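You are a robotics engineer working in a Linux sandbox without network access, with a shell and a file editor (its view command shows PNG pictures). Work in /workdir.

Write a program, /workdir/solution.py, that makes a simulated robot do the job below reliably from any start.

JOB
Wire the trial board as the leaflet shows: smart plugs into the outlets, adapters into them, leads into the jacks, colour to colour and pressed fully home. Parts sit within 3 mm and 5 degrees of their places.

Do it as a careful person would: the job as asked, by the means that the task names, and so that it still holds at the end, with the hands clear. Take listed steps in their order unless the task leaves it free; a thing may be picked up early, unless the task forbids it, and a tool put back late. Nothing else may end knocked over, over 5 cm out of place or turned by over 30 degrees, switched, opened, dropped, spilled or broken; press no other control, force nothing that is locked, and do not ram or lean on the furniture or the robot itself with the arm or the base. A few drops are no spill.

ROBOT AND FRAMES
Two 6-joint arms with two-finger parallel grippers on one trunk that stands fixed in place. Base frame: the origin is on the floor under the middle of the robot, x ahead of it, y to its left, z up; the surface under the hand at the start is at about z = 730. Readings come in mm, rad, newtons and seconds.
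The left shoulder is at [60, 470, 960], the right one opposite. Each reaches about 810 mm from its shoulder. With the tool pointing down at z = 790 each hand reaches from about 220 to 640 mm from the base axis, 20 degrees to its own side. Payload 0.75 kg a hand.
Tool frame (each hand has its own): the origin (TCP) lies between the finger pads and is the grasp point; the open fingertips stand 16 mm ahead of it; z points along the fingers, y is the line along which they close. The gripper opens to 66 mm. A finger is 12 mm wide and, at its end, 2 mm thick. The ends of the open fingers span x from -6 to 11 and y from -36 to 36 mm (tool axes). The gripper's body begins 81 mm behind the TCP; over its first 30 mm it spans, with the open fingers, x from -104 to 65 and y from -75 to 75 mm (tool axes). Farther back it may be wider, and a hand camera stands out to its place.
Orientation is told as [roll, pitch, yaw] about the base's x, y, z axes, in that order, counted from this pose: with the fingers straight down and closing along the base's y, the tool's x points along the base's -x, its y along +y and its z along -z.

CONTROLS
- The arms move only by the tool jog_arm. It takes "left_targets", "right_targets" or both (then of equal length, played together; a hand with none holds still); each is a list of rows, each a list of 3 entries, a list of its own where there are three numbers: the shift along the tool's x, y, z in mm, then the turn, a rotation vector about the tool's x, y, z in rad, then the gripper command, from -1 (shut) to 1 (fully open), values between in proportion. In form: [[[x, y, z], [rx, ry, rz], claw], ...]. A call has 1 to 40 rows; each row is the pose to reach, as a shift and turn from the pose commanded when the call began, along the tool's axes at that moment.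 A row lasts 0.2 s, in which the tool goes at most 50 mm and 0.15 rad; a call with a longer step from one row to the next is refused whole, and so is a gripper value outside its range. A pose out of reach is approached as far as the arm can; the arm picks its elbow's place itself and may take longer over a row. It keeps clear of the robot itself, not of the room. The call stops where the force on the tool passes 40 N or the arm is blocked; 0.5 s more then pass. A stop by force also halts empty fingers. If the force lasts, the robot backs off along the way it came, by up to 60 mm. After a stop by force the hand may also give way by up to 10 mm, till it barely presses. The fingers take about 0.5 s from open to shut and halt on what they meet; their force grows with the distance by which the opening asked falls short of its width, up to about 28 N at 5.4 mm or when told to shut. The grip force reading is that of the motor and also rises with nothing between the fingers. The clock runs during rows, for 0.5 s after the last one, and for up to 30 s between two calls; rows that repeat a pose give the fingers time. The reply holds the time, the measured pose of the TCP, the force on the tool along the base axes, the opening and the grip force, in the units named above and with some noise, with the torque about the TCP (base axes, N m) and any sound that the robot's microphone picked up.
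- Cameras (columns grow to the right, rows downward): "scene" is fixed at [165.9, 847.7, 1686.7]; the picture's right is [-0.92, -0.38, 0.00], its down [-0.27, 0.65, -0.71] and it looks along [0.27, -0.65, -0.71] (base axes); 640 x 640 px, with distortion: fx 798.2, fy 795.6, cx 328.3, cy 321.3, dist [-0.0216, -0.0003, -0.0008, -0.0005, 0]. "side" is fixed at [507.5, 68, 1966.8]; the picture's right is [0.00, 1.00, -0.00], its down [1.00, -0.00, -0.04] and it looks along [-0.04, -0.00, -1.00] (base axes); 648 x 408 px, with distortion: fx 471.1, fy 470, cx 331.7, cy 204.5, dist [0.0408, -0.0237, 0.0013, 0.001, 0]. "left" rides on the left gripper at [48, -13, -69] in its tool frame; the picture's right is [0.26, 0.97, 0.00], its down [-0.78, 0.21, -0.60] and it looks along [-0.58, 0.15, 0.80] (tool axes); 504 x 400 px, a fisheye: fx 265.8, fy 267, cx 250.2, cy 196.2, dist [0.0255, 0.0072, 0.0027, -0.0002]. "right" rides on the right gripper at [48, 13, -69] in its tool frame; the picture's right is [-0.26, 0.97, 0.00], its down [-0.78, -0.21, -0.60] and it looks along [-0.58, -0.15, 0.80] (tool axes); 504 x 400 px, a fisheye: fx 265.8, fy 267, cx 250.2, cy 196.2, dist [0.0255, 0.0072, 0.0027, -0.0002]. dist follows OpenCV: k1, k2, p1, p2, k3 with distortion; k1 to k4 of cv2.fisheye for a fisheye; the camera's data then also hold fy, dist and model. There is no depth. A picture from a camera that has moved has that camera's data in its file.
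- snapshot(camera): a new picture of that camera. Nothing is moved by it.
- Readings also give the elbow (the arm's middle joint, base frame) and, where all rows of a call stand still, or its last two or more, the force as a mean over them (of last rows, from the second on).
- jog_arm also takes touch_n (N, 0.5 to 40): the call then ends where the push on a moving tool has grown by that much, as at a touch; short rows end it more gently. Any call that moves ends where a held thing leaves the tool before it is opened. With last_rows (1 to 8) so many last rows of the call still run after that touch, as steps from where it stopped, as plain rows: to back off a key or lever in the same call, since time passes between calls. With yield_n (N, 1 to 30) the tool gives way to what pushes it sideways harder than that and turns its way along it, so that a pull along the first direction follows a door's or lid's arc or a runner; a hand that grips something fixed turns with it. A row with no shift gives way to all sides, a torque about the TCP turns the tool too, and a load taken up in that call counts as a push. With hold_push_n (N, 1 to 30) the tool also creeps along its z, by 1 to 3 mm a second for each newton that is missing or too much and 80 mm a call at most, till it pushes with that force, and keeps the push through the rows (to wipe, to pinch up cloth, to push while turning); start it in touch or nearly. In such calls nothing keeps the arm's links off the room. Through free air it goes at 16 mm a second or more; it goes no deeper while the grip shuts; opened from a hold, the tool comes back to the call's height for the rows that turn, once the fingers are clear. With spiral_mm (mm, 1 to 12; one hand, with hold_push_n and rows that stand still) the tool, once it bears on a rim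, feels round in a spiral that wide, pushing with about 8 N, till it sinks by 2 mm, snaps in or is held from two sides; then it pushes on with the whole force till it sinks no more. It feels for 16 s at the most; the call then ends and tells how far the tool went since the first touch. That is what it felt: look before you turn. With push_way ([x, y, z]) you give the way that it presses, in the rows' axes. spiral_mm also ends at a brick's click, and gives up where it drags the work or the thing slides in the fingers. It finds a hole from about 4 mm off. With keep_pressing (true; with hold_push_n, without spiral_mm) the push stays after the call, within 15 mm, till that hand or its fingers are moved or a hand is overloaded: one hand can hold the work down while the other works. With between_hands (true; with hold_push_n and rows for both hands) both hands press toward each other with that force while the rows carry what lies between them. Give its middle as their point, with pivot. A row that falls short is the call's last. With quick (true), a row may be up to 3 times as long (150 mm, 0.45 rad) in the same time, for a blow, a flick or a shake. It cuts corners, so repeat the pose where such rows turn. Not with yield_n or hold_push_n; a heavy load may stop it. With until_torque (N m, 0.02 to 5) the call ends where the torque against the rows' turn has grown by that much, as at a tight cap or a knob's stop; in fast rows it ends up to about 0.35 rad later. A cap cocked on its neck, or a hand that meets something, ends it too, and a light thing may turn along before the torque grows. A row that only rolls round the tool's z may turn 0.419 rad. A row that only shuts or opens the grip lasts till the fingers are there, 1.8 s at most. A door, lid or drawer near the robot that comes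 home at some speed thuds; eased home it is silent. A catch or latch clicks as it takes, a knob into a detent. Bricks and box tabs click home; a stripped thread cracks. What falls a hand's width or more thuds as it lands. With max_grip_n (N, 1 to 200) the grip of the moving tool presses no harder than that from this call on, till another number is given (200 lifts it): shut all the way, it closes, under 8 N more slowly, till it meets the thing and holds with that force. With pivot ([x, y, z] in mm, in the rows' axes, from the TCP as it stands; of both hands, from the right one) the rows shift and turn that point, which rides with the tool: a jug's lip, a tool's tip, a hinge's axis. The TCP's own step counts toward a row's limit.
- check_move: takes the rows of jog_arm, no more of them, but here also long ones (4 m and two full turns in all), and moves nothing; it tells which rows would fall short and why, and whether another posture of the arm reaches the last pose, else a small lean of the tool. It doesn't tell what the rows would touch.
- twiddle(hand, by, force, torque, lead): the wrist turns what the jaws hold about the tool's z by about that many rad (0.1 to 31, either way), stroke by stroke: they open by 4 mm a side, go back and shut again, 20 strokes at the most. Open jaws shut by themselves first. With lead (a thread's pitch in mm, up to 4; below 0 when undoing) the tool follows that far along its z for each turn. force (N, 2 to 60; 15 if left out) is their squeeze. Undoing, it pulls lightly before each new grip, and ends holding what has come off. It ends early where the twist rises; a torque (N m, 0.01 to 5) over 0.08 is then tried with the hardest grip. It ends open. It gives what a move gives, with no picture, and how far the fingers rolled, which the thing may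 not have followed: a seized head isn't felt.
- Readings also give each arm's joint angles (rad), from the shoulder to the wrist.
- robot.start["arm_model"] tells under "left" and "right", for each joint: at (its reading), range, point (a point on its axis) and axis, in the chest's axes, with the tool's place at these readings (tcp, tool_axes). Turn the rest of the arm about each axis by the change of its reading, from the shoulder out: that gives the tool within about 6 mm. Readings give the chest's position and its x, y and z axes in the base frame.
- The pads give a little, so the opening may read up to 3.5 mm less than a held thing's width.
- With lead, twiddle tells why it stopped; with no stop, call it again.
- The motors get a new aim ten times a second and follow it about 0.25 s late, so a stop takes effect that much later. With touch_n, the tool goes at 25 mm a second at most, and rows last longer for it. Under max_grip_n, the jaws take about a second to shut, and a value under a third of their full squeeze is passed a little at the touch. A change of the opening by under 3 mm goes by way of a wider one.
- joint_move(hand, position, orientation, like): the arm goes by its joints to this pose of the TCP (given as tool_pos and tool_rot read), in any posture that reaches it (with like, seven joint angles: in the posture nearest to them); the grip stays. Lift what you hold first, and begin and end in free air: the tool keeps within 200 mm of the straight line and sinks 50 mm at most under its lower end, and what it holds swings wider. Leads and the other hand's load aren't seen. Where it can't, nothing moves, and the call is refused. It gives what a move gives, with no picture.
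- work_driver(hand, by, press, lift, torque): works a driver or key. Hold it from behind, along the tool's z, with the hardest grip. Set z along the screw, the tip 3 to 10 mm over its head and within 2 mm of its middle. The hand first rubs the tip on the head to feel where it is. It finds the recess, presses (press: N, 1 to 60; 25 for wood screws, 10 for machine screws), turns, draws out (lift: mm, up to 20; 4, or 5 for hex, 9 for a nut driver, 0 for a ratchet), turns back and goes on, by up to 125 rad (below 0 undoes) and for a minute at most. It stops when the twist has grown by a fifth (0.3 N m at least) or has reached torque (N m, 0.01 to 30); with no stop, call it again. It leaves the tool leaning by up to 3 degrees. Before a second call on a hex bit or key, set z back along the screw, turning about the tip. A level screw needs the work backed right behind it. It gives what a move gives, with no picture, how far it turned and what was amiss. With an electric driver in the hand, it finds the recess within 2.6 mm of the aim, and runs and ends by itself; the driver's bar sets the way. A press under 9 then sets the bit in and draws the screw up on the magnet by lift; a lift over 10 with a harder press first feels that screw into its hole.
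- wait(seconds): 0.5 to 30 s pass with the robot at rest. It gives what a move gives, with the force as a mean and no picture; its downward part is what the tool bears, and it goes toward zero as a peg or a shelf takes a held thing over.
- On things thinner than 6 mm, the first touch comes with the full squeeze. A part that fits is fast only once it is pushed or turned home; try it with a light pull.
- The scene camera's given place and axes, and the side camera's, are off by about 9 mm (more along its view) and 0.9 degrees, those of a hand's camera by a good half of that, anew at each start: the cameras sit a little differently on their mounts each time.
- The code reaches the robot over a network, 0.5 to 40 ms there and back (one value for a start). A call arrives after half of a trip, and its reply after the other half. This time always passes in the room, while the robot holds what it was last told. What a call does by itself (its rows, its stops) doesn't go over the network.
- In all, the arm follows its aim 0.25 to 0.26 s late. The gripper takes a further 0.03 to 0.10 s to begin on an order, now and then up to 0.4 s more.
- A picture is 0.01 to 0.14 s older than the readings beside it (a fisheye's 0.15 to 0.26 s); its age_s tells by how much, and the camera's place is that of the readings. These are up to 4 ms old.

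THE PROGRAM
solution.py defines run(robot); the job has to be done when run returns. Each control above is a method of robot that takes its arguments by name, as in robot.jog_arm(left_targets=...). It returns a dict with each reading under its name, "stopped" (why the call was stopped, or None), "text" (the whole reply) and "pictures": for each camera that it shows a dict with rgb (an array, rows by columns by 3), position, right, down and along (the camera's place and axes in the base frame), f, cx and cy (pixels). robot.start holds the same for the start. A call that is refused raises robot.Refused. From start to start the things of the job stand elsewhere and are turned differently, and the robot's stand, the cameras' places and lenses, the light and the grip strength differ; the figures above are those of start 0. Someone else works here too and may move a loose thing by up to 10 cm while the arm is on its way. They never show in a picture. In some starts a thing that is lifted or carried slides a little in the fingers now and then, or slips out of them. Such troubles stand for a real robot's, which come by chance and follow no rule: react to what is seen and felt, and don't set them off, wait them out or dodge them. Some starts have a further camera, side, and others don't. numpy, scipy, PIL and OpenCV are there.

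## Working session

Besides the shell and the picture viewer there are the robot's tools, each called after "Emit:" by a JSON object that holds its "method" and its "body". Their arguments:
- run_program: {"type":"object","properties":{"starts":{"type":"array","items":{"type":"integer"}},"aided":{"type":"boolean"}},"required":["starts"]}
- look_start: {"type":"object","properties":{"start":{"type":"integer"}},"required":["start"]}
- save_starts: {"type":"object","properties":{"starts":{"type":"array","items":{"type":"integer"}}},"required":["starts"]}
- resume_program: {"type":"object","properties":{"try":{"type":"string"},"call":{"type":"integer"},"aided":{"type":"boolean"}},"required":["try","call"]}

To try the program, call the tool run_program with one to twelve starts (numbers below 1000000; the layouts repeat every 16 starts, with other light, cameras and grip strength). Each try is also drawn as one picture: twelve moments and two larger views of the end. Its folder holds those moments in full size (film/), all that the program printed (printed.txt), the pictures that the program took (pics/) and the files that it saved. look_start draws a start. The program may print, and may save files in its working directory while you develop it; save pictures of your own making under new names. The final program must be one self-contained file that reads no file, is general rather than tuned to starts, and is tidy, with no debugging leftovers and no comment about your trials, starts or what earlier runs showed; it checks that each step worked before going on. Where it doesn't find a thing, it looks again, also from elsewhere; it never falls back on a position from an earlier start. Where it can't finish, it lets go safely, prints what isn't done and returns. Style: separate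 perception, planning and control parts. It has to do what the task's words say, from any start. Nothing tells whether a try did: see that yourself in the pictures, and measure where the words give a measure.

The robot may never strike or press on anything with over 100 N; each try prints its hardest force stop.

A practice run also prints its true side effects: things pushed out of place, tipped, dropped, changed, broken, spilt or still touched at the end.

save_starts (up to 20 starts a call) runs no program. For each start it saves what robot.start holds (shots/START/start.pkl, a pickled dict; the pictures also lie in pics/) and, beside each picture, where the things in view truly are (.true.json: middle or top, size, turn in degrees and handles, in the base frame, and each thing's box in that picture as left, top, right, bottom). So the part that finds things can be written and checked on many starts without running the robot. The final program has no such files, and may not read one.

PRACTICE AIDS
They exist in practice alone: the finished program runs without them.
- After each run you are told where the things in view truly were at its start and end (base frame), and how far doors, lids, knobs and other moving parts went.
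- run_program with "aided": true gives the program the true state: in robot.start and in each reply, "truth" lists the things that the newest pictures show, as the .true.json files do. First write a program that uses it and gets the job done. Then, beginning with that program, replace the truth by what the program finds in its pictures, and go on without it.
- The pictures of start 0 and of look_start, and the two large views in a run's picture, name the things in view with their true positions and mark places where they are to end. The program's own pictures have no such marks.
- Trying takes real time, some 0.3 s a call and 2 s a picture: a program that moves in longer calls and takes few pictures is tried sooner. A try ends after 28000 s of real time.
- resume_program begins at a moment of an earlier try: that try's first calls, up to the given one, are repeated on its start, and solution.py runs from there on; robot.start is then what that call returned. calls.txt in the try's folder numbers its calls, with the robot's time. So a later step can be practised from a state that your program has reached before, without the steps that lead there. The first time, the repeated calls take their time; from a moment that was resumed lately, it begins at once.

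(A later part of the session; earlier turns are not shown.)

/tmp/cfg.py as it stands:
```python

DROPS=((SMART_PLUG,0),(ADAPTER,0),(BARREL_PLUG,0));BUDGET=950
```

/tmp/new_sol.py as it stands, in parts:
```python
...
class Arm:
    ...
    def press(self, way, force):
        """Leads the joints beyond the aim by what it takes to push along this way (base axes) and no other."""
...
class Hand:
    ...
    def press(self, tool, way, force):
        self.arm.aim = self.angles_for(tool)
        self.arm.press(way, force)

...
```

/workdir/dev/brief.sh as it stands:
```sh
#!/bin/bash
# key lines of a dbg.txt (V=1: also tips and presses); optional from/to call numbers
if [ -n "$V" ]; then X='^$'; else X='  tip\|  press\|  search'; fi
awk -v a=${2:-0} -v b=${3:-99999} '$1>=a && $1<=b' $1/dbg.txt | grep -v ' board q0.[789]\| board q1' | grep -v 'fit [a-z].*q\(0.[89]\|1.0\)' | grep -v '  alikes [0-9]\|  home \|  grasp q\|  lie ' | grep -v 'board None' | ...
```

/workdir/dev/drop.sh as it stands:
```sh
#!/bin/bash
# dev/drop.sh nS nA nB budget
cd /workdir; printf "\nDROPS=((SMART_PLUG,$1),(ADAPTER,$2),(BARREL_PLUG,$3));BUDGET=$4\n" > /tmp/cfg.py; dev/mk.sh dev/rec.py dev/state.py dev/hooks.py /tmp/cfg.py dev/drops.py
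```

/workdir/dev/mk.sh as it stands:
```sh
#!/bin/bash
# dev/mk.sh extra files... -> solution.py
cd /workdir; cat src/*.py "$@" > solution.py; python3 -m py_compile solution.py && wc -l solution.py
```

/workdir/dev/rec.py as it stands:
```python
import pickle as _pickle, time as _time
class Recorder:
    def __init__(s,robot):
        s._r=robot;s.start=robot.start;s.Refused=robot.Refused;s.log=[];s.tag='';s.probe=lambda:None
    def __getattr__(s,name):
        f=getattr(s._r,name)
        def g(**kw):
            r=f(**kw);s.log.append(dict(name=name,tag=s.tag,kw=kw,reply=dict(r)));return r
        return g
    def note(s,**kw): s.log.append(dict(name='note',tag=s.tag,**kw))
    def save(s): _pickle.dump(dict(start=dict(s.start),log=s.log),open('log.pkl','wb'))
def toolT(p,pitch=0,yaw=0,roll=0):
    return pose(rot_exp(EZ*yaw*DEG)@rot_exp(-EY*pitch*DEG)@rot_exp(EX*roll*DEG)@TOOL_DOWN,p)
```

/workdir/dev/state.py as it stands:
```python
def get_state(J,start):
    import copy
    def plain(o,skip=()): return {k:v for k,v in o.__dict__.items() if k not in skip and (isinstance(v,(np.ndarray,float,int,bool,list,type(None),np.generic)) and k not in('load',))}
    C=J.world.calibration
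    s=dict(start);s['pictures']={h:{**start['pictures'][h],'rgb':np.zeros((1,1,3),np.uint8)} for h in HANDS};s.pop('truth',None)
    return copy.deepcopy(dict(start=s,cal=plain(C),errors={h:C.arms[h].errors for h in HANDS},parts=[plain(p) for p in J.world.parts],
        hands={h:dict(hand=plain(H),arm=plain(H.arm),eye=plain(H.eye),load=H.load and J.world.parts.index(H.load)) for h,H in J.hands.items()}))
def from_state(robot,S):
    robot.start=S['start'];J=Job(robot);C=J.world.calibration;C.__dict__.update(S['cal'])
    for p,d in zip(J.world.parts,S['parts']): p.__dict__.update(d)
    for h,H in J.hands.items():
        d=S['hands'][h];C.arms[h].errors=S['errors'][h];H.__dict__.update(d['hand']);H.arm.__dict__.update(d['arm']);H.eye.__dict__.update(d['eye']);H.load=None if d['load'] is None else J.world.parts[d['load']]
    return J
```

```bash
cd /workdir; mkdir -p bak/src_029; cp src/*.py bak/src_029/; dev/drop.sh 0 0 0 950
```

```text
2513 solution.py
```

Emit:
{"method": "run_program", "body": {"starts": [177,193,209,225,241,257,200,201,202,203]}}

```text
start 177: the program ran to its end; ended at 705 s after 447 calls; force stops 0; side effects: none; picture: runs/029_start177/film.png
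truly, at the start (base frame, mm): green smart plug middle [597.0, -281.0, 762.0], turned -59.0 degrees; red smart plug middle [634.0, -341.0, 762.0], turned -59.0 degrees; blue smart plug middle [561.0, -221.0, 762.0], turned -59.0 degrees; green adapter middle [660.0, 411.0, 760.0], turned -90.0 degrees; red adapter middle [660.0, 326.0, 760.0], turned -90.0 degrees; blue adapter middle [660.0, 241.0, 760.0], turned -90.0 degrees; green barrel plug middle [377.0, 412.0, 736.0], turned -90.0 degrees; red barrel plug middle [377.0, 327.0, 736.0], turned -90.0 degrees; blue barrel plug middle [376.0, 242.0, 736.0], turned -90.0 degrees; red adapter lead middle [510.0, 327.0, 736.0]; blue adapter lead middle [531.0, 288.0, 736.0]; green adapter lead middle [512.0, 411.0, 735.0]; adapter holder middle [673.0, 326.0, 740.0], turned -90.0 degrees
truly, at the end (base frame, mm): green smart plug middle [500.0, 195.0, 781.0], turned -90.0 degrees; red smart plug middle [500.0, 130.0, 781.0], turned -90.0 degrees; blue smart plug middle [500.0, 65.0, 781.0], turned -90.0 degrees; green adapter middle [492.0, 195.0, 816.0], turned -90.0 degrees; red adapter middle [492.0, 130.0, 816.0], turned -90.0 degrees; blue adapter middle [492.0, 65.0, 816.0], turned -90.0 degrees; green barrel plug middle [486.0, -44.0, 772.0], turned 90.0 degrees; red barrel plug middle [485.0, -94.0, 772.0], turned -90.0 degrees; blue barrel plug middle [486.0, 6.0, 772.0], turned -103.0 degrees; smart plug holder middle [601.0, -278.0, 740.0], turned -58.0 degrees; green adapter lead middle [423.0, 71.0, 772.0]; adapter holder middle [673.0, 326.0, 740.0], turned -90.0 degrees; blue adapter lead middle [417.0, 65.0, 761.0]
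Done: all nine plugs are seated.

start 193: the program ran to its end; ended at 716 s after 449 calls; force stops 1, the hardest at 40 N; side effects: none; picture: runs/029_start193/film.png
truly, at the start (base frame, mm): green smart plug middle [597.0, -281.0, 762.0], turned -59.0 degrees; red smart plug middle [634.0, -341.0, 762.0], turned -59.0 degrees; blue smart plug middle [561.0, -221.0, 762.0], turned -59.0 degrees; green adapter middle [660.0, 411.0, 760.0], turned -90.0 degrees; red adapter middle [660.0, 326.0, 760.0], turned -90.0 degrees; blue adapter middle [660.0, 241.0, 760.0], turned -90.0 degrees; green barrel plug middle [377.0, 412.0, 736.0], turned -90.0 degrees; red barrel plug middle [377.0, 327.0, 736.0], turned -90.0 degrees; blue barrel plug middle [376.0, 242.0, 736.0], turned -90.0 degrees; blue adapter lead middle [531.0, 288.0, 736.0]; red adapter lead middle [510.0, 327.0, 736.0]; smart plug holder middle [601.0, -279.0, 740.0], turned -59.0 degrees
truly, at the end (base frame, mm): green smart plug middle [500.0, 195.0, 781.0], turned -90.0 degrees; red smart plug middle [500.0, 130.0, 781.0], turned -90.0 degrees; blue smart plug middle [500.0, 65.0, 781.0], turned -90.0 degrees; green adapter middle [492.0, 195.0, 816.0], turned -90.0 degrees; red adapter middle [492.0, 130.0, 816.0], turned -90.0 degrees; blue adapter middle [492.0, 65.0, 816.0], turned -90.0 degrees; green barrel plug middle [486.0, -44.0, 772.0], turned 90.0 degrees; red barrel plug middle [486.0, -94.0, 772.0], turned -90.0 degrees; blue barrel plug middle [485.0, 6.0, 772.0], turned -86.0 degrees; smart plug holder middle [601.0, -278.0, 740.0], turned -59.0 degrees; green adapter lead middle [419.0, 69.0, 772.0]; adapter holder middle [674.0, 326.0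, 740.0], turned -90.0 degrees; blue adapter lead middle [413.0, 58.0, 757.0]
Done: all nine plugs are seated.

start 209: the program ran to its end; ended at 691 s after 443 calls; force stops 2, the hardest at 40 N; side effects: none; picture: runs/029_start209/film.png
truly, at the start (base frame, mm): green smart plug middle [597.0, -281.0, 762.0], turned -59.0 degrees; red smart plug middle [634.0, -341.0, 762.0], turned -59.0 degrees; blue smart plug middle [561.0, -221.0, 762.0], turned -59.0 degrees; green adapter middle [660.0, 411.0, 760.0], turned -90.0 degrees; red adapter middle [660.0, 326.0, 760.0], turned -90.0 degrees; blue adapter middle [660.0, 241.0, 760.0], turned -90.0 degrees; green barrel plug middle [377.0, 412.0, 736.0], turned -90.0 degrees; red barrel plug middle [377.0, 327.0, 736.0], turned -90.0 degrees; blue barrel plug middle [376.0, 242.0, 736.0], turned -90.0 degrees; smart plug holder middle [601.0, -279.0, 740.0], turned -59.0 degrees
truly, at the end (base frame, mm): green smart plug middle [500.0, 195.0, 781.0], turned -90.0 degrees; red smart plug middle [500.0, 130.0, 781.0], turned -90.0 degrees; blue smart plug middle [500.0, 65.0, 781.0], turned -90.0 degrees; green adapter middle [492.0, 195.0, 816.0], turned -90.0 degrees; red adapter middle [492.0, 130.0, 816.0], turned -90.0 degrees; blue adapter middle [492.0, 65.0, 816.0], turned -90.0 degrees; green barrel plug middle [486.0, -44.0, 771.0], turned 90.0 degrees; red barrel plug middle [486.0, -94.0, 771.0], turned -90.0 degrees; blue barrel plug middle [486.0, 6.0, 772.0], turned 147.0 degrees; smart plug holder middle [599.0, -279.0, 740.0], turned -58.0 degrees; green adapter lead middle [425.0, 70.0, 769.0]; adapter holder middle [674.0, 326.0, 740.0], turned -90.0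 degrees; blue adapter lead middle [417.0, 65.0, 759.0]
Done: all nine plugs are seated.

start 225: the program ran to its end; ended at 699 s after 439 calls; force stops 2, the hardest at 40 N; side effects: none; picture: runs/029_start225/film.png
truly, at the start (base frame, mm): green smart plug middle [597.0, -281.0, 762.0], turned -59.0 degrees; red smart plug middle [634.0, -341.0, 762.0], turned -59.0 degrees; blue smart plug middle [561.0, -222.0, 762.0], turned -59.0 degrees; green adapter middle [661.0, 411.0, 760.0], turned -90.0 degrees; red adapter middle [660.0, 326.0, 760.0], turned -90.0 degrees; blue adapter middle [660.0, 241.0, 760.0], turned -90.0 degrees; green barrel plug middle [377.0, 412.0, 736.0], turned -90.0 degrees; red barrel plug middle [377.0, 327.0, 736.0], turned -90.0 degrees; blue barrel plug middle [377.0, 242.0, 736.0], turned -90.0 degrees; red adapter lead middle [510.0, 327.0, 736.0]; blue adapter lead middle [531.0, 288.0, 736.0]; green adapter lead middle [512.0, 411.0, 735.0]; smart plug holder middle [601.0, -279.0, 740.0], turned -59.0 degrees
truly, at the end (base frame, mm): green smart plug middle [500.0, 195.0, 781.0], turned -90.0 degrees; red smart plug middle [500.0, 130.0, 781.0], turned -90.0 degrees; blue smart plug middle [500.0, 65.0, 781.0], turned -90.0 degrees; green adapter middle [492.0, 195.0, 816.0], turned -90.0 degrees; red adapter middle [492.0, 130.0, 816.0], turned -90.0 degrees; blue adapter middle [492.0, 65.0, 816.0], turned -90.0 degrees; green barrel plug middle [486.0, -44.0, 771.0], turned 90.0 degrees; red barrel plug middle [486.0, -94.0, 772.0], turned 90.0 degrees; blue barrel plug middle [486.0, 6.0, 772.0], turned 90.0 degrees; smart plug holder middle [600.0, -279.0, 740.0], turned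 -58.0 degrees; adapter holder middle [672.0, 326.0, 740.0], turned -91.0 degrees; green adapter lead middle [425.0, 68.0, 770.0]; blue adapter lead middle [400.0, 49.0, 757.0]
Done: all nine plugs are seated.

start 241: the program ran to its end; ended at 1426 s after 654 calls; force stops 0; side effects: none; picture: runs/029_start241/film.png
truly, at the start (base frame, mm): green smart plug middle [597.0, -281.0, 762.0], turned -59.0 degrees; red smart plug middle [634.0, -341.0, 762.0], turned -59.0 degrees; blue smart plug middle [561.0, -221.0, 762.0], turned -59.0 degrees; green adapter middle [660.0, 411.0, 760.0], turned -90.0 degrees; red adapter middle [660.0, 326.0, 760.0], turned -90.0 degrees; blue adapter middle [660.0, 241.0, 760.0], turned -90.0 degrees; green barrel plug middle [377.0, 412.0, 736.0], turned -90.0 degrees; red barrel plug middle [377.0, 327.0, 736.0], turned -90.0 degrees; blue barrel plug middle [376.0, 242.0, 736.0], turned -90.0 degrees; red adapter lead middle [510.0, 327.0, 736.0]; blue adapter lead middle [531.0, 288.0, 736.0]; green adapter lead middle [512.0, 411.0, 735.0]; adapter holder middle [673.0, 326.0, 740.0], turned -90.0 degrees; smart plug holder middle [601.0, -279.0, 740.0], turned -59.0 degrees
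truly, at the end (base frame, mm): green smart plug middle [500.0, 195.0, 781.0], turned -90.0 degrees; red smart plug middle [500.0, 130.0, 781.0], turned -90.0 degrees; blue smart plug middle [500.0, 65.0, 781.0], turned -90.0 degrees; green adapter middle [491.0, 195.0, 816.0], turned -90.0 degrees; red adapter middle [301.0, 108.0, 750.0], turned 12.0 degrees; blue adapter middle [492.0, 65.0, 816.0], turned -90.0 degrees; green barrel plug middle [392.0, -29.0, 739.0], turned 35.0 degrees; red barrel plug middle [312.0, 228.0, 737.0], turned 132.0 degrees; blue barrel plug middle [293.0, -51.0, 739.0], turned -91.0 degrees; red adapter lead middle [264.0, 125.0, 743.0]; green adapter lead middle [392.0, 106.0, 756.0]; smart plug holder middle [601.0, -279.0, 740.0], turned -59.0 degrees; blue adapter lead middle [374.0, 71.0, 751.0]; adapter holder middle [672.0, 326.0, 740.0], turned -90.0 degrees
Not done: red adapter, blue barrel plug, red barrel plug, green barrel plug

start 257: the program ran to its end; ended at 704 s after 424 calls; force stops 1, the hardest at 40 N; side effects: none; picture: runs/029_start257/film.png
truly, at the start (base frame, mm): green smart plug middle [597.0, -281.0, 762.0], turned -59.0 degrees; red smart plug middle [634.0, -341.0, 762.0], turned -59.0 degrees; blue smart plug middle [561.0, -222.0, 762.0], turned -59.0 degrees; green adapter middle [661.0, 411.0, 760.0], turned -90.0 degrees; red adapter middle [660.0, 326.0, 760.0], turned -90.0 degrees; blue adapter middle [660.0, 241.0, 760.0], turned -90.0 degrees; green barrel plug middle [377.0, 412.0, 736.0], turned -90.0 degrees; red barrel plug middle [377.0, 327.0, 736.0], turned -90.0 degrees; blue barrel plug middle [377.0, 242.0, 736.0], turned -90.0 degrees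; red adapter lead middle [510.0, 327.0, 736.0]; blue adapter lead middle [531.0, 288.0, 736.0]; green adapter lead middle [512.0, 411.0, 735.0]; adapter holder middle [673.0, 326.0, 740.0], turned -90.0 degrees; smart plug holder middle [601.0, -279.0, 740.0], turned -59.0 degrees
truly, at the end (base frame, mm): green smart plug middle [500.0, 195.0, 781.0], turned -90.0 degrees; red smart plug middle [500.0, 130.0, 781.0], turned -90.0 degrees; blue smart plug middle [500.0, 65.0, 781.0], turned -90.0 degrees; green adapter middle [492.0, 195.0, 816.0], turned -90.0 degrees; red adapter middle [492.0, 130.0, 816.0], turned -90.0 degrees; blue adapter middle [491.0, 65.0, 816.0], turned -90.0 degrees; green barrel plug middle [486.0, -44.0, 772.0], turned 90.0 degrees; red barrel plug middle [486.0, -94.0, 772.0], turned -90.0 degrees; blue barrel plug middle [486.0, 6.0, 772.0], turned 49.0 degrees; smart plug holder middle [598.0, -280.0, 740.0], turned -58.0 degrees; green adapter lead middle [419.0, 74.0, 771.0]; adapter holder middle [673.0, 326.0, 740.0], turned -90.0 degrees; blue adapter lead middle [412.0, 57.0, 761.0]
Done: all nine plugs are seated.

start 200: the program ran to its end; ended at 693 s after 428 calls; force stops 0; side effects: none; picture: runs/029_start200/film.png
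truly, at the start (base frame, mm): green smart plug middle [386.0, -395.0, 762.0], turned -113.0 degrees; red smart plug middle [359.0, -460.0, 762.0], turned -113.0 degrees; blue smart plug middle [413.0, -331.0, 762.0], turned -113.0 degrees; green adapter middle [748.0, 368.0, 760.0], turned -96.0 degrees; red adapter middle [738.0, 283.0, 760.0], turned -96.0 degrees; blue adapter middle [729.0, 199.0, 760.0], turned -96.0 degrees; green barrel plug middle [466.0, 399.0, 736.0], turned -96.0 degrees; red barrel plug middle [457.0, 315.0, 736.0], turned -96.0 degrees; blue barrel plug middle [447.0, 230.0, 736.0], turned -96.0 degrees; smart plug holder middle [391.0, -397.0, 740.0], turned -113.0 degrees
truly, at the end (base frame, mm): green smart plug middle [500.0, 95.0, 781.0], turned -90.0 degrees; red smart plug middle [500.0, 30.0, 781.0], turned -90.0 degrees; blue smart plug middle [500.0, -35.0, 781.0], turned -90.0 degrees; green adapter middle [491.0, 95.0, 816.0], turned -90.0 degrees; red adapter middle [492.0, 30.0, 816.0], turned -90.0 degrees; blue adapter middle [492.0, -35.0, 816.0], turned -90.0 degrees; green barrel plug middle [486.0, -144.0, 771.0], turned 90.0 degrees; red barrel plug middle [486.0, -194.0, 772.0], turned 89.0 degrees; blue barrel plug middle [486.0, -94.0, 772.0], turned 90.0 degrees; smart plug holder middle [391.0, -398.0, 740.0], turned -113.0 degrees; red adapter lead middle [427.0, -88.0, 770.0]; blue adapter lead middle [418.0, -55.0, 758.0]
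Done: all nine plugs are seated.

start 201: the program ran to its end; ended at 763 s after 481 calls; force stops 1, the hardest at 40 N; side effects: none; picture: runs/029_start201/film.png
truly, at the start (base frame, mm): green smart plug middle [446.0, -362.0, 762.0], turned -59.0 degrees; red smart plug middle [482.0, -422.0, 762.0], turned -59.0 degrees; blue smart plug middle [411.0, -302.0, 762.0], turned -59.0 degrees; green adapter middle [647.0, 260.0, 760.0], turned -94.0 degrees; red adapter middle [641.0, 175.0, 760.0], turned -94.0 degrees; blue adapter middle [635.0, 90.0, 760.0], turned -94.0 degrees; green barrel plug middle [364.0, 278.0, 736.0], turned -94.0 degrees; red barrel plug middle [358.0, 193.0, 736.0], turned -94.0 degrees; blue barrel plug middle [353.0, 109.0, 736.0], turned -94.0 degrees; red adapter lead middle [493.0, 184.0, 735.0]; blue adapter lead middle [512.0, 149.0, 737.0]; green adapter lead middle [498.0, 269.0, 735.0]; adapter holder middle [654.0, 174.0, 740.0], turned -94.0 degrees; smart plug holder middle [450.0, -359.0, 740.0], turned -59.0 degrees
truly, at the end (base frame, mm): green smart plug middle [500.0, 95.0, 781.0], turned -90.0 degrees; red smart plug middle [500.0, 30.0, 781.0], turned -90.0 degrees; blue smart plug middle [500.0, -35.0, 781.0], turned -90.0 degrees; green adapter middle [492.0, 95.0, 816.0], turned -90.0 degrees; red adapter middle [492.0, 30.0, 816.0], turned -90.0 degrees; blue adapter middle [492.0, -34.0, 816.0], turned -90.0 degrees; green barrel plug middle [486.0, -144.0, 772.0], turned 90.0 degrees; red barrel plug middle [486.0, -194.0, 772.0], turned 90.0 degrees; blue barrel plug middle [486.0, -94.0, 772.0], turned 90.0 degrees; smart plug holder middle [450.0, -359.0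, 740.0], turned -59.0 degrees; red adapter lead middle [432.0, -96.0, 762.0]
Done: all nine plugs are seated.

start 202: the program ran to its end; ended at 716 s after 449 calls; force stops 0; side effects: none; picture: runs/029_start202/film.png
truly, at the start (base frame, mm): green smart plug middle [549.0, -341.0, 762.0], turned -127.0 degrees; red smart plug middle [507.0, -397.0, 762.0], turned -127.0 degrees; blue smart plug middle [592.0, -286.0, 762.0], turned -127.0 degrees; green adapter middle [596.0, 350.0, 760.0], turned -72.0 degrees; red adapter middle [622.0, 269.0, 760.0], turned -72.0 degrees; blue adapter middle [648.0, 188.0, 760.0], turned -72.0 degrees; green barrel plug middle [326.0, 263.0, 736.0], turned -72.0 degrees; red barrel plug middle [352.0, 182.0, 736.0], turned -72.0 degrees; blue barrel plug middle [378.0, 102.0, 736.0], turned -72.0 degrees; red adapter lead middle [480.0, 223.0, 735.0]; blue adapter lead middle [503.0, 166.0, 735.0]; green adapter lead middle [454.0, 304.0, 735.0]; adapter holder middle [634.0, 273.0, 740.0], turned -72.0 degrees; smart plug holder middle [553.0, -344.0, 740.0], turned -127.0 degrees
truly, at the end (base frame, mm): green smart plug middle [500.0, 95.0, 781.0], turned -90.0 degrees; red smart plug middle [500.0, 30.0, 781.0], turned -90.0 degrees; blue smart plug middle [500.0, -35.0, 781.0], turned -90.0 degrees; green adapter middle [492.0, 95.0, 816.0], turned -90.0 degrees; red adapter middle [492.0, 30.0, 816.0], turned -90.0 degrees; blue adapter middle [492.0, -35.0, 816.0], turned -90.0 degrees; green barrel plug middle [486.0, -144.0, 772.0], turned 90.0 degrees; red barrel plug middle [486.0, -194.0, 772.0], turned -90.0 degrees; blue barrel plug middle [486.0, -94.0, 772.0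], turned 90.0 degrees; smart plug holder middle [553.0, -344.0, 740.0], turned -127.0 degrees; adapter holder middle [634.0, 273.0, 740.0], turned -72.0 degrees; red adapter lead middle [429.0, -81.0, 770.0]; blue adapter lead middle [411.0, -65.0, 764.0]
Done: all nine plugs are seated.

start 203: the program ran to its end; ended at 752 s after 465 calls; force stops 0; side effects: none; picture: runs/029_start203/film.png
truly, at the start (base frame, mm): green smart plug middle [640.0, -360.0, 762.0], turned -73.0 degrees; red smart plug middle [660.0, -427.0, 762.0], turned -73.0 degrees; blue smart plug middle [620.0, -293.0, 762.0], turned -73.0 degrees; green adapter middle [614.0, 403.0, 760.0], turned -75.0 degrees; red adapter middle [636.0, 321.0, 760.0], turned -75.0 degrees; blue adapter middle [659.0, 239.0, 760.0], turned -75.0 degrees; green barrel plug middle [341.0, 328.0, 736.0], turned -75.0 degrees; red barrel plug middle [363.0, 246.0, 736.0], turned -75.0 degrees; blue barrel plug middle [386.0, 164.0, 736.0], turned -75.0 degrees; blue adapter lead middle [515.0, 199.0, 735.0]; red adapter lead middle [493.0, 281.0, 735.0]; green adapter lead middle [470.0, 363.0, 735.0]
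truly, at the end (base frame, mm): green smart plug middle [500.0, 95.0, 781.0], turned -90.0 degrees; red smart plug middle [500.0, 30.0, 781.0], turned -90.0 degrees; blue smart plug middle [500.0, -35.0, 781.0], turned -90.0 degrees; green adapter middle [492.0, 95.0, 816.0], turned -90.0 degrees; red adapter middle [492.0, 30.0, 816.0], turned -90.0 degrees; blue adapter middle [492.0, -35.0, 816.0], turned -90.0 degrees; green barrel plug middle [486.0, -144.0, 772.0], turned -90.0 degrees; red barrel plug middle [486.0, -194.0, 772.0], turned -90.0 degrees; blue barrel plug middle [486.0, -94.0, 772.0], turned 90.0 degrees; smart plug holder middle [645.0, -359.0, 740.0], turned -73.0 degrees; adapter holder middle [649.0, 325.0, 740.0], turned -75.0 degrees; red adapter lead middle [425.0, -79.0, 768.0]; blue adapter lead middle [422.0, -56.0, 757.0]
Done: all nine plugs are seated.
```

```bash
cd /workdir; dev/brief.sh runs/029_start241 200 660 | cut -c1-170; cat dev/show.py | head -30
```

```text
219 SEAT blueA [0.1 -0.1 0.2] [-0.2 0.1 -0.3] seated snapped
219 LOCATE blueB
225 PICK blueB left at [357.8 236.9 736.3] y152 up[0 0.1 1.] pitch 8*
234 PUT_DOWN [297.7 -63.2 736.3] y-100 gap 12.0
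240 PICK redA left at [666.3 336.3 750.9] y1 pitch 15
250 PRINT stopped in row 8 (left hand): the held thing left the tool
253 LOCATE redA
264 PICK redA left at [626.1 321.4 745.6] y-10 up[0.4 0.1 0.9] pitch 0
266 alikes FLIP 0.0>1.5 0.72 0.31u 0.89u 0.25u 0.47u 0.30u 0.82u 0.21u
266 PRINT the redA has moved
266 PICK redA left at [612.8 321.2 773.6] y-9 up[0.4 -0.1 -0.9] pitch -172*
270 fit redA q0.75 n135 sup0.22 x9 d [-0.1 -0.2 1.2] [1.1 -0.9 -0.1] z773 roll-174
274 fit redA q0.69 n110 sup0.38 x3 d [0.1 -0.5 -0.5] [1.3 1.4 0.6] z805 roll-172
275 PUT_DOWN [288.6 72.3 762.] y-100 up[0 0 -1.] gap 30.0
281 fit FAILED redA q0.02 n247 sup-0.72 x10 d [21. 44.7 9.7] [90.3 -2.9 -4.2] z752 roll-90
281 PRINT the redA is not where it was
281 LOCATE redA
297 PICK redA left at [288.3 76. 749.6] y-101 up[0.4 0 0.9] pitch 0
299 alikes FLIP 0.0>1.5 0.68 0.32u 0.82u 0.25u 0.48u 0.32u 0.48u 0.25u
299 PRINT the redA has moved
299 PICK redA left at [292.1 88.9 774.9] y-101 up[0.4 -0.1 -0.9] pitch -165*
303 alikes FLIP 0.4>0.8 0.95u 0.36u 0.89 0.32u 0.96u 0.30 0.63u 0.47u
303 PRINT a pose is out of the left arm's reach
303 LOCATE redA
306 PICK redA left at [290.2 75.6 746.2] y-100 up[0.4 0 0.9] pitch 0
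309 alikes FLIP 0.0>0.9 0.71 0.35u 0.80u 0.27u 0.54u 0.36u 0.54u 0.42u
309 PRINT the redA has moved
309 PICK redA left at [292.2 87.1 775.1] y-101 up[0.4 -0.1 -0.9] pitch -165
311 alikes FLIP 0.9>0.6 0.97u 0.45u 0.99 0.39u 0.86u 0.23u 0.77u 0.31
311 PRINT the redA has moved
311 LOCATE redA
317 PICK redA left at [289.7 74.7 747.6] y-101 up[0.4 0 0.9] pitch 0
319 fit redA q0.71 n214 sup-0.00 x10 d [-2.3 0.5 0.1] [0.6 0.9 0.8] z745 roll1
321 alikes FLIP 0.8>1.5 0.68 0.34u 0.74u 0.31u 0.58u 0.32u 0.46u 0.40u
321 fit redA q0.74 n134 sup0.20 x10 d [0.6 -0.1 30.7] [-176.9 0.4 -0.9] z775 roll-176
321 PRINT a pose is out of the left arm's reach
321 PICK redA left at [292. 88.2 774.6] y-101 up[0.4 -0.1 -0.9] pitch -158
325 alikes FLIP 0.1>1.3 0.99u 0.31u 0.99 0.31u 0.88u 0.30u 0.75u 0.25u
325 PRINT a pose is out of the left arm's reach
325 LOCATE redA
328 PICK redA left at [290.1 75. 746.4] y-100 up[0.4 0 0.9] pitch 15
331 alikes FLIP 0.0>1.5 0.58 0.22u 0.74u 0.18u 0.52u 0.28u 0.75u 0.16u
331 fit redA q0.75 n161 sup0.36 x10 d [-17.3 -0.1 31.7] [0.3 179.5 0.1] z768 roll179
331 PRINT the redA has moved
331 PICK redA left at [294.3 103.1 768.3] y80 up[-0.4 0 -0.9] pitch 128*
334 alikes FLIP 1.5>0.4 0.80u 0.17u 0.72u 0.23u 0.90u 0.08u 0.91 0.31u
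334 PRINT the redA has moved
334 LOCATE redA
340 PICK redA left at [289.2 76. 747.] y-101 up[0.4 0 0.9] pitch 15
342 alikes FLIP 0.0>1.5 0.59 0.22u 0.76u 0.29u 0.53u 0.34u 0.76u 0.25u
342 fit redA q0.76 n159 sup0.35 x10 d [-16.1 0.8 32.] [1. -180 -0.5] z769 roll179
342 PRINT the redA has moved
342 PICK redA left at [294.7 103.2 768.7] y80 up[-0.4 0 -0.9] pitch 128*
345 alikes FLIP 1.5>0.5 0.80u 0.18u 0.73u 0.08u 0.91u 0.17u 0.93 0.36u
345 PRINT the redA has moved
345 LOCATE redA
348 PICK redA left at [289.9 75.4 746.3] y-100 up[0.4 0 0.9] pitch 15
351 alikes FLIP 0.0>1.5 0.59 0.23u 0.76u 0.27u 0.54u 0.29u 0.77u 0.22u
351 fit redA q0.77 n159 sup0.37 x10 d [-16.3 0.5 31.5] [1.1 178.7 1.5] z769 roll178
351 PRINT the redA has moved
351 PICK redA left at [294.7 102.4 768.5] y79 up[-0.4 0 -0.9] pitch 128*
354 alikes FLIP 1.5>0.5 0.81u 0.25u 0.73u 0.16u 0.52u 0.17u 0.93 0.38u
354 PRINT the redA has moved
354 LOCATE redA
360 PICK redA left at [289.6 75.4 747.2] y-101 up[0.4 0 0.9] pitch 15
362 alikes FLIP 0.0>1.5 0.58 0.22u 0.75u 0.19u 0.52u 0.27u 0.76u 0.23u
362 fit redA q0.76 n159 sup0.35 x10 d [-16.9 0.2 32.] [1.1 -179.7 -0.5] z768 roll179
362 PRINT the redA has moved
362 PICK redA left at [294.7 103.4 768.4] y80 up[-0.4 0 -0.9] pitch 128*
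365 alikes FLIP 1.5>0.5 0.81u 0.19u 0.72u 0.24u 0.90u 0.10u 0.92 0.31u
365 PRINT the redA has moved
365 LOCATE redA
368 PICK redA left at [289.3 75. 746.7] y-100 up[0.4 0 0.9] pitch 15
371 alikes FLIP 0.0>1.5 0.57 0.22u 0.74u 0.27u 0.51u 0.22u 0.74u 0.12u
371 fit redA q0.74 n165 sup0.30 x10 d [-1.3 1.3 31.5] [-179.1 0.9 -1.1] z774 roll-178
371 PRINT the redA has moved
371 PICK redA left at [292.6 88.2 774.5] y-101 up[0.4 0 -0.9] pitch -180*
373 fit redA q0.78 n135 sup0.14 x9 d [0.9 1.2 -1.1] [2.4 -0.6 -0.2] z775 roll-176
380 fit redA q0.69 n117 sup0.24 x3 d [-0.5 -0.6 -0.4] [1.6 0 0.8] z799 roll-174
380 PUT_DOWN [288.6 72.3 762.] y-100 up[0 0 -1.] gap 30.8
382 fit redA q0.74 n114 sup0.25 x2 d [-0.1 0 -0.1] [0.6 0.6 -0.1] z784 roll-180
386 fit FAILED redA q0.71 n200 sup0.45 x10 d [-16.6 1. 21.6] [1.8 -157.2 0.3] z740 roll-0
386 PRINT the redA is not where it was
386 LOCATE redA
392 PICK redA left at [286. 73.5 747.1] y-102 up[0.4 0 0.9] pitch 15
394 alikes FLIP 0.0>1.5 0.54 0.23u 0.72u 0.19u 0.52u 0.16u 0.72u 0.27u
394 fit redA q0.72 n160 sup0.31 x10 d [-16.6 0.7 30.8] [0.9 -179.1 -0.6] z767 roll179
394 PRINT the redA has moved
394 PICK redA left at [292.1 101. 766.8] y78 up[-0.4 0 -0.9] pitch 128*
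397 fit redA q0.79 n208 sup0.82 x9 d [-3.1 -0.2 -0.7] [0 3.1 -1.1] z769 roll179
400 alikes FLIP 0.1>1.1 0.75u 0.15u 0.69u 0.13u 0.80u 0.09u 0.79 0.14u
400 fit redA q0.79 n182 sup0.89 x9 d [-18.1 -0.5 28.5] [4.7 176.2 -0.4] z747 roll-0
400 PRINT a pose is out of the left arm's reach
400 LOCATE redA
406 PICK redA left at [286.3 74.3 746.7] y-102 up[0.4 0 0.9] pitch 15
408 alikes FLIP 0.0>1.5 0.55 0.21u 0.72u 0.28u 0.51u 0.33u 0.72u 0.22u
408 fit redA q0.72 n156 sup0.27 x10 d [-16.5 0.8 30.5] [-0.7 179.8 0.4] z767 roll179
408 PRINT the redA has moved
408 LOCATE greenA
412 PICK greenA left at [667. 420 752.2] y0 pitch 15
423 INSERT greenA left gap 30.2 grasp [0.2 -15.4 -0.8]
453 SEAT greenA [-0.1 -0.2 0.9] [-0.2 -0.8 -0.3] seated snapped
453 LOCATE greenB
455 PICK greenB left at [359.8 408.6 737.3] y93 up[0 0.6 0.8] pitch 23*
464 PUT_DOWN [392.3 -93.2 736.3] y-80 gap 11.7
470 PICK greenB right at [386.2 -84.1 742.5] y-84 up[0 -0.6 0.8] pitch 0*
480 PUT_DOWN [400.2 -28.6 736.3] y-40 gap 12.1
486 LOCATE redA
491 PICK redA left at [285.6 73.9 746.6] y-102 up[0.4 0 0.9] pitch 15
493 alikes FLIP 0.0>1.5 0.56 0.23u 0.74u 0.25u 0.50u 0.20u 0.73u 0.24u
493 fit redA q0.74 n167 sup0.25 x10 d [-1.5 1.5 30.7] [-179.5 -1. -0.3] z773 roll-179
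493 PRINT the redA has moved
493 PICK redA left at [289.6 87.9 773.1] y-102 up[0.4 0 -0.9] pitch -180*
495 fit redA q0.74 n136 sup0.20 x9 d [0.5 0 -0.3] [2.4 0.1 0.4] z774 roll-176
497 fit redA q0.74 n137 sup0.19 x9 d [0 0.8 0.6] [1.7 0.1 0.1] z774 roll-174
501 fit redA q0.66 n119 sup0.30 x3 d [0.3 -0.8 -0.1] [1.6 -0.4 -0.1] z796 roll-173
501 PUT_DOWN [288.6 72.3 762.] y-100 up[0 0 -1.] gap 30.8
503 fit redA q0.73 n117 sup0.30 x2 d [-0.1 -0.1 -0.4] [0.1 1. -0.2] z787 roll180
507 alikes FLIP 1.5>1.5 0.50 0.40u 0.55 0.34 0.51 0.33 0.70u 0.40
507 fit redA q0.70 n198 sup0.46 x10 d [-18.3 -1.1 21.4] [2.4 -157.5 0.1] z741 roll-0
507 PRINT the redA has toppled
507 LOCATE redA
513 PICK redA left at [287.2 75.5 746.8] y-103 up[0.4 0 0.9] pitch 15
515 alikes FLIP 0.0>1.5 0.56 0.23u 0.75u 0.25u 0.50u 0.21u 0.74u 0.20u
515 fit redA q0.75 n165 sup0.27 x10 d [-0.5 1.9 30.8] [-179.5 -0.8 -0.2] z774 roll-179
515 PRINT the redA has moved
515 PICK redA left at [291.5 88.5 773.6] y-102 up[0.4 0 -0.9] pitch -180*
517 fit redA q0.79 n137 sup0.15 x9 d [2. -1. -0.2] [2.2 -0.5 0.2] z775 roll-176
519 fit redA q0.76 n135 sup0.18 x9 d [-0.4 1.1 -0.2] [0.7 0.1 -0.1] z774 roll-176
523 fit redA q0.61 n111 sup0.24 x3 d [0.2 -0.2 -0.1] [1.7 -0.5 -1.] z798 roll-175
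523 PUT_DOWN [288.6 72.3 762.] y-100 up[0 0 -1.] gap 30.0
525 fit redA q0.77 n111 sup0.27 x2 d [-0.2 -0.1 -0.4] [0 0.9 -0.2] z787 roll180
529 fit FAILED redA q0.48 n152 sup0.43 x10 d [-3.1 0.5 -3.7] [-0.5 -1.9 4.4] z766 roll179
529 PRINT the redA is not where it was
529 LOCATE redA
535 PICK redA left at [286.1 72.7 747.1] y-104 up[0.4 0 0.9] pitch 15
537 alikes FLIP 0.0>1.5 0.55 0.24u 0.74u 0.24u 0.50u 0.26u 0.75u 0.21u
537 fit redA q0.75 n159 sup0.32 x10 d [-15.8 1.7 30.5] [-0.6 179.8 0.5] z767 roll179
537 PRINT the redA has moved
537 PICK redA right at [293.8 99.1 766.6] y76 up[-0.4 0 -0.9] pitch 128*
540 alikes FLIP 1.5>0.3 0.80u 0.24u 0.68u 0.26u 0.88u 0.37u 0.90 0.22u
540 PRINT the redA has moved
540 LOCATE redA
553 PICK redA left at [286.2 72.5 747.1] y-104 up[0.4 0 0.9] pitch 15
555 alikes FLIP 0.0>1.5 0.55 0.22u 0.74u 0.19u 0.50u 0.28u 0.74u 0.23u
555 fit redA q0.74 n158 sup0.33 x10 d [-15.5 2. 30.8] [-0.7 179.6 0.4] z767 roll179
555 PRINT the redA has moved
555 PICK redA right at [294.3 98.6 767.1] y76 up[-0.4 0 -0.9] pitch 128*
558 alikes FLIP 1.5>0.3 0.79u 0.22u 0.69u 0.24u 0.87u 0.17u 0.89 0.28u
558 PRINT the redA has moved
558 LOCATE redA
563 PICK redA left at [286.7 72.6 746.7] y-104 up[0.4 0 0.9] pitch 15
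565 alikes FLIP 0.0>1.5 0.55 0.21u 0.74u 0.28u 0.50u 0.29u 0.75u 0.30u
565 fit redA q0.75 n160 sup0.32 x10 d [-15.1 1.6 30.6] [-0.5 179.8 0.7] z767 roll179
565 PRINT the redA has moved
565 PICK redA right at [294.2 98.3 767.] y76 up[-0.4 0 -0.9] pitch 128*
568 alikes FLIP 1.5>0.3 0.79u 0.25u 0.68u 0.23u 0.88u 0.30u 0.89 0.25u
568 PRINT the redA has moved
568 LOCATE redA
573 PICK redA left at [286.6 72.8 746.9] y-104 up[0.4 0 0.9] pitch 15
575 alikes FLIP 0.0>1.5 0.55 0.23u 0.73u 0.23u 0.50u 0.28u 0.74u 0.12u
575 fit redA q0.74 n160 sup0.36 x10 d [-15. 1.9 30.6] [-0.8 179.8 0.6] z767 roll179
575 PRINT the redA has moved
575 PICK redA right at [294.4 98.5 767.] y76 up[-0.4 0 -0.9] pitch 128*
578 alikes FLIP 1.5>0.3 0.79u 0.24u 0.68u 0.21u 0.88u 0.28u 0.90 0.30u
578 PRINT the redA has moved
578 LOCATE redA
588 PICK redA right at [293.6 98.6 765.8] y76 up[-0.4 0 -0.9] pitch 128*
590 alikes FLIP 0.0>1.5 0.79u 0.18u 0.68u 0.26u 0.87u 0.19u 0.88 0.25u
590 PRINT the redA has moved
590 PICK redA left at [289.1 71. 746.] y-105 up[0.4 0 0.9] pitch 15
593 alikes FLIP 1.5>1.5 0.54 0.24u 0.73u 0.23u 0.50u 0.19u 0.72u 0.18u
593 fit redA q0.72 n159 sup0.29 x10 d [-16.4 -0.8 30.4] [-1.9 178.4 -1.1] z767 roll179
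593 PRINT the redA has moved
593 LOCATE redA
599 PICK redA left at [286.5 72.2 746.4] y-104 up[0.4 0 0.9] pitch 15
601 alikes FLIP 0.0>1.5 0.56 0.22u 0.75u 0.20u 0.50u 0.29u 0.75u 0.20u
601 fit redA q0.75 n159 sup0.35 x10 d [-15.5 1.6 30.7] [-0.6 179.6 0.4] z767 roll179
601 PRINT the redA has moved
601 PICK redA right at [294.1 98.3 767.] y76 up[-0.4 0 -0.9] pitch 128*
604 alikes FLIP 1.5>0.3 0.79u 0.25u 0.67u 0.12u 0.87u 0.35u 0.89 0.17u
604 PRINT the redA has moved
604 LOCATE redA
609 PICK redA left at [286.3 72.1 747.1] y-104 up[0.4 0 0.9] pitch 15
611 alikes FLIP 0.0>1.5 0.57 0.23u 0.75u 0.22u 0.52u 0.28u 0.76u 0.23u
611 fit redA q0.76 n160 sup0.34 x10 d [-15.3 2.2 30.9] [-0.8 179.7 0.8] z767 roll179
611 PRINT the redA has moved
611 PICK redA right at [294.5 98.1 767.2] y76 up[-0.4 0 -0.9] pitch 128*
614 alikes FLIP 1.5>0.3 0.79u 0.22u 0.67u 0.30u 0.88u 0.27u 0.89 0.27u
614 PRINT the redA has moved
614 LOCATE redA
619 PICK redA left at [286.4 69.3 747.2] y-105 up[0.4 0 0.9] pitch 15
621 alikes FLIP 0.0>1.5 0.56 0.21u 0.75u 0.23u 0.50u 0.21u 0.74u 0.10u
621 fit redA q0.74 n161 sup0.33 x10 d [-17.4 1.3 32.1] [-1.2 179.9 0.6] z767 roll179
621 PRINT the redA has moved
621 PICK redA right at [294.4 97.9 767.3] y76 up[-0.4 0 -0.9] pitch 128*
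624 alikes FLIP 1.5>0.3 0.78u 0.22u 0.67u 0.23u 0.87u 0.29u 0.89 0.23u
624 PRINT the redA has moved
624 LOCATE redA
637 PICK redA left at [286.4 71.9 746.5] y-104 up[0.4 0 0.9] pitch 15
639 alikes FLIP 0.0>1.5 0.56 0.21u 0.75u 0.19u 0.51u 0.23u 0.75u 0.23u
639 fit redA q0.75 n164 sup0.31 x10 d [0.9 2.2 31.4] [-179.3 -0.6 0.] z775 roll-179
639 PRINT the redA has moved
639 PICK redA left at [291.1 84. 774.6] y-104 up[0.4 0 -0.9] pitch -180*
641 fit redA q0.77 n136 sup0.17 x9 d [0.7 0.5 -0.5] [2.2 -0.4 0.3] z775 roll-176
643 fit redA q0.73 n136 sup0.21 x9 d [-0.1 0.5 -0.1] [1.5 0.7 0.1] z774 roll-175
647 fit redA q0.65 n111 sup0.27 x3 d [0 -0.8 0.] [1.5 -0.2 -0.5] z796 roll-174
647 PUT_DOWN [288.6 127.7 762.] y100 up[0 0 -1.] gap 30.4
649 fit redA q0.73 n123 sup0.24 x2 d [-0.7 0.7 0.8] [0 3.1 0.7] z785 roll-180
649 SLID q0.73 [-0.7 0.5 0.7] [0.2 3. 0.4]
653 fit FAILED redA q0.05 n82 sup-0.50 x10 d [36. 36. -18.7] [-0.5 2. -4.8] z781 roll179
653 PRINT the redA is not where it was
654 PRINT Not done: redA, blueB, red barrel plug, green barrel plug
# dev/show.py run cols scale callnumbers... : pictures with fitted dots
exec(open('/workdir/dev/lib.py').read())
L=pickle.load(open(sys.argv[1]+'/log.pkl','rb'));cols=int(sys.argv[2]);sc=float(sys.argv[3]);want=list(map(int,sys.argv[4:]));n=0;ims={}
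for e in L['log']:
    if e['name']!='note':
        n+=1
        if e['name']=='snapshot' and n in want:
            ims[n]=cv2.resize(cv2.cvtColor(np.ascontiguousarray(e['reply']['pictures'][e['kw']['camera']]['rgb']),cv2.COLOR_RGB2BGR),None,fx=sc,fy=sc,interpolation=cv2.INTER_CUBIC);cv2.putText(ims[n],str(n),(25,15),0,.5,(0,0,255),2)
    elif 'dots' in e and n in ims and not os.environ.get('BARE'):
        for x,y,t in e['dots']: cv2.circle(ims[n],(int(((x+.5)*sc-.5)*8),int(((y+.5)*sc-.5)*8)),6,(0,255,255) if t>.25 else (255,0,255),-1,cv2.LINE_AA,3)
I=list(ims.values());cv2.imwrite('/workdir/v/a.png',stack([stack(I[i:i+cols],1) for i in range(0,len(I),cols)]))
```

```bash
cd /workdir; grep -n "^\(33[1-4]\|34[02]\|35[67]\|36[02]\|386\) " runs/029_start241/dbg.txt | cut -c1-160; BARE=1 python3 dev/show.py runs/029_start241 3 1.2 266 299 331 334 340 386
```

```text
350:331   alikes FLIP 0.0>1.5 0.58 0.22u 0.74u 0.18u 0.52u 0.28u 0.75u 0.16u
351:331   fit red adapter q0.75 n161 sup0.36 x10 d [-17.3  -0.1  31.7] [  0.3 179.5   0.1] z768 roll179
352:331 PRINT the red adapter has moved
353:331 PICK red adapter left at [294.3 103.1 768.3] y80 up[-0.4  0.  -0.9] g[-7.5  0.   9.7] pitch 128*
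354:334   alikes FLIP 1.5>0.4 0.80u 0.17u 0.72u 0.23u 0.90u 0.08u 0.91 0.31u
355:334   fit red adapter q0.91 n235 sup0.86 x9 d [-18.    0.8  30.2] [   0.1 -178.8    0.3] z747 roll1
356:334 PRINT the red adapter has moved
357:334 LOCATE red adapter
360:340   board q0.90 n252 s1
361:340   search  red ada q0.89 m110=110 1s
362:340 PICK red adapter left at [289.2  76.  747. ] y-101 up[0.4 0.  0.9] g[-2.2  0.  25.5] pitch 15
363:342   alikes FLIP 0.0>1.5 0.59 0.22u 0.76u 0.29u 0.53u 0.34u 0.76u 0.25u
364:342   fit red adapter q0.76 n159 sup0.35 x10 d [-16.1   0.8  32. ] [   1.  -180.    -0.5] z769 roll179
365:342 PRINT the red adapter has moved
366:342 PICK red adapter left at [294.7 103.2 768.7] y80 up[-0.4  0.  -0.9] g[-7.5  0.   9.7] pitch 128*
382:357   board q0.88 n226 s0
383:357   search  red ada q0.36 m-21=0 2s
384:360   board q0.90 n254 s1
385:360   search  red ada q0.89 m109=109 1s
386:360 PICK red adapter left at [289.6  75.4 747.2] y-101 up[0.4 0.  0.9] g[-2.2  0.  25.5] pitch 15
387:362   alikes FLIP 0.0>1.5 0.58 0.22u 0.75u 0.19u 0.52u 0.27u 0.76u 0.23u
388:362   fit red adapter q0.76 n159 sup0.35 x10 d [-16.9   0.2  32. ] [   1.1 -179.7   -0.5] z768 roll179
389:362 PRINT the red adapter has moved
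390:362 PICK red adapter left at [294.7 103.4 768.4] y80 up[-0.4  0.  -0.9] g[-7.5  0.   9.7] pitch 128*
412:386   alikes 1.5>1.0 0.62 0.41u 0.54 0.35 0.55 0.34 0.71u 0.42
413:386   fit FAILED red adapter q0.71 n200 sup0.45 x10 d [-16.6   1.   21.6] [   1.8 -157.2    0.3] z740 roll-0
414:386 PRINT the red adapter is not where it was
415:386 LOCATE red adapter
```

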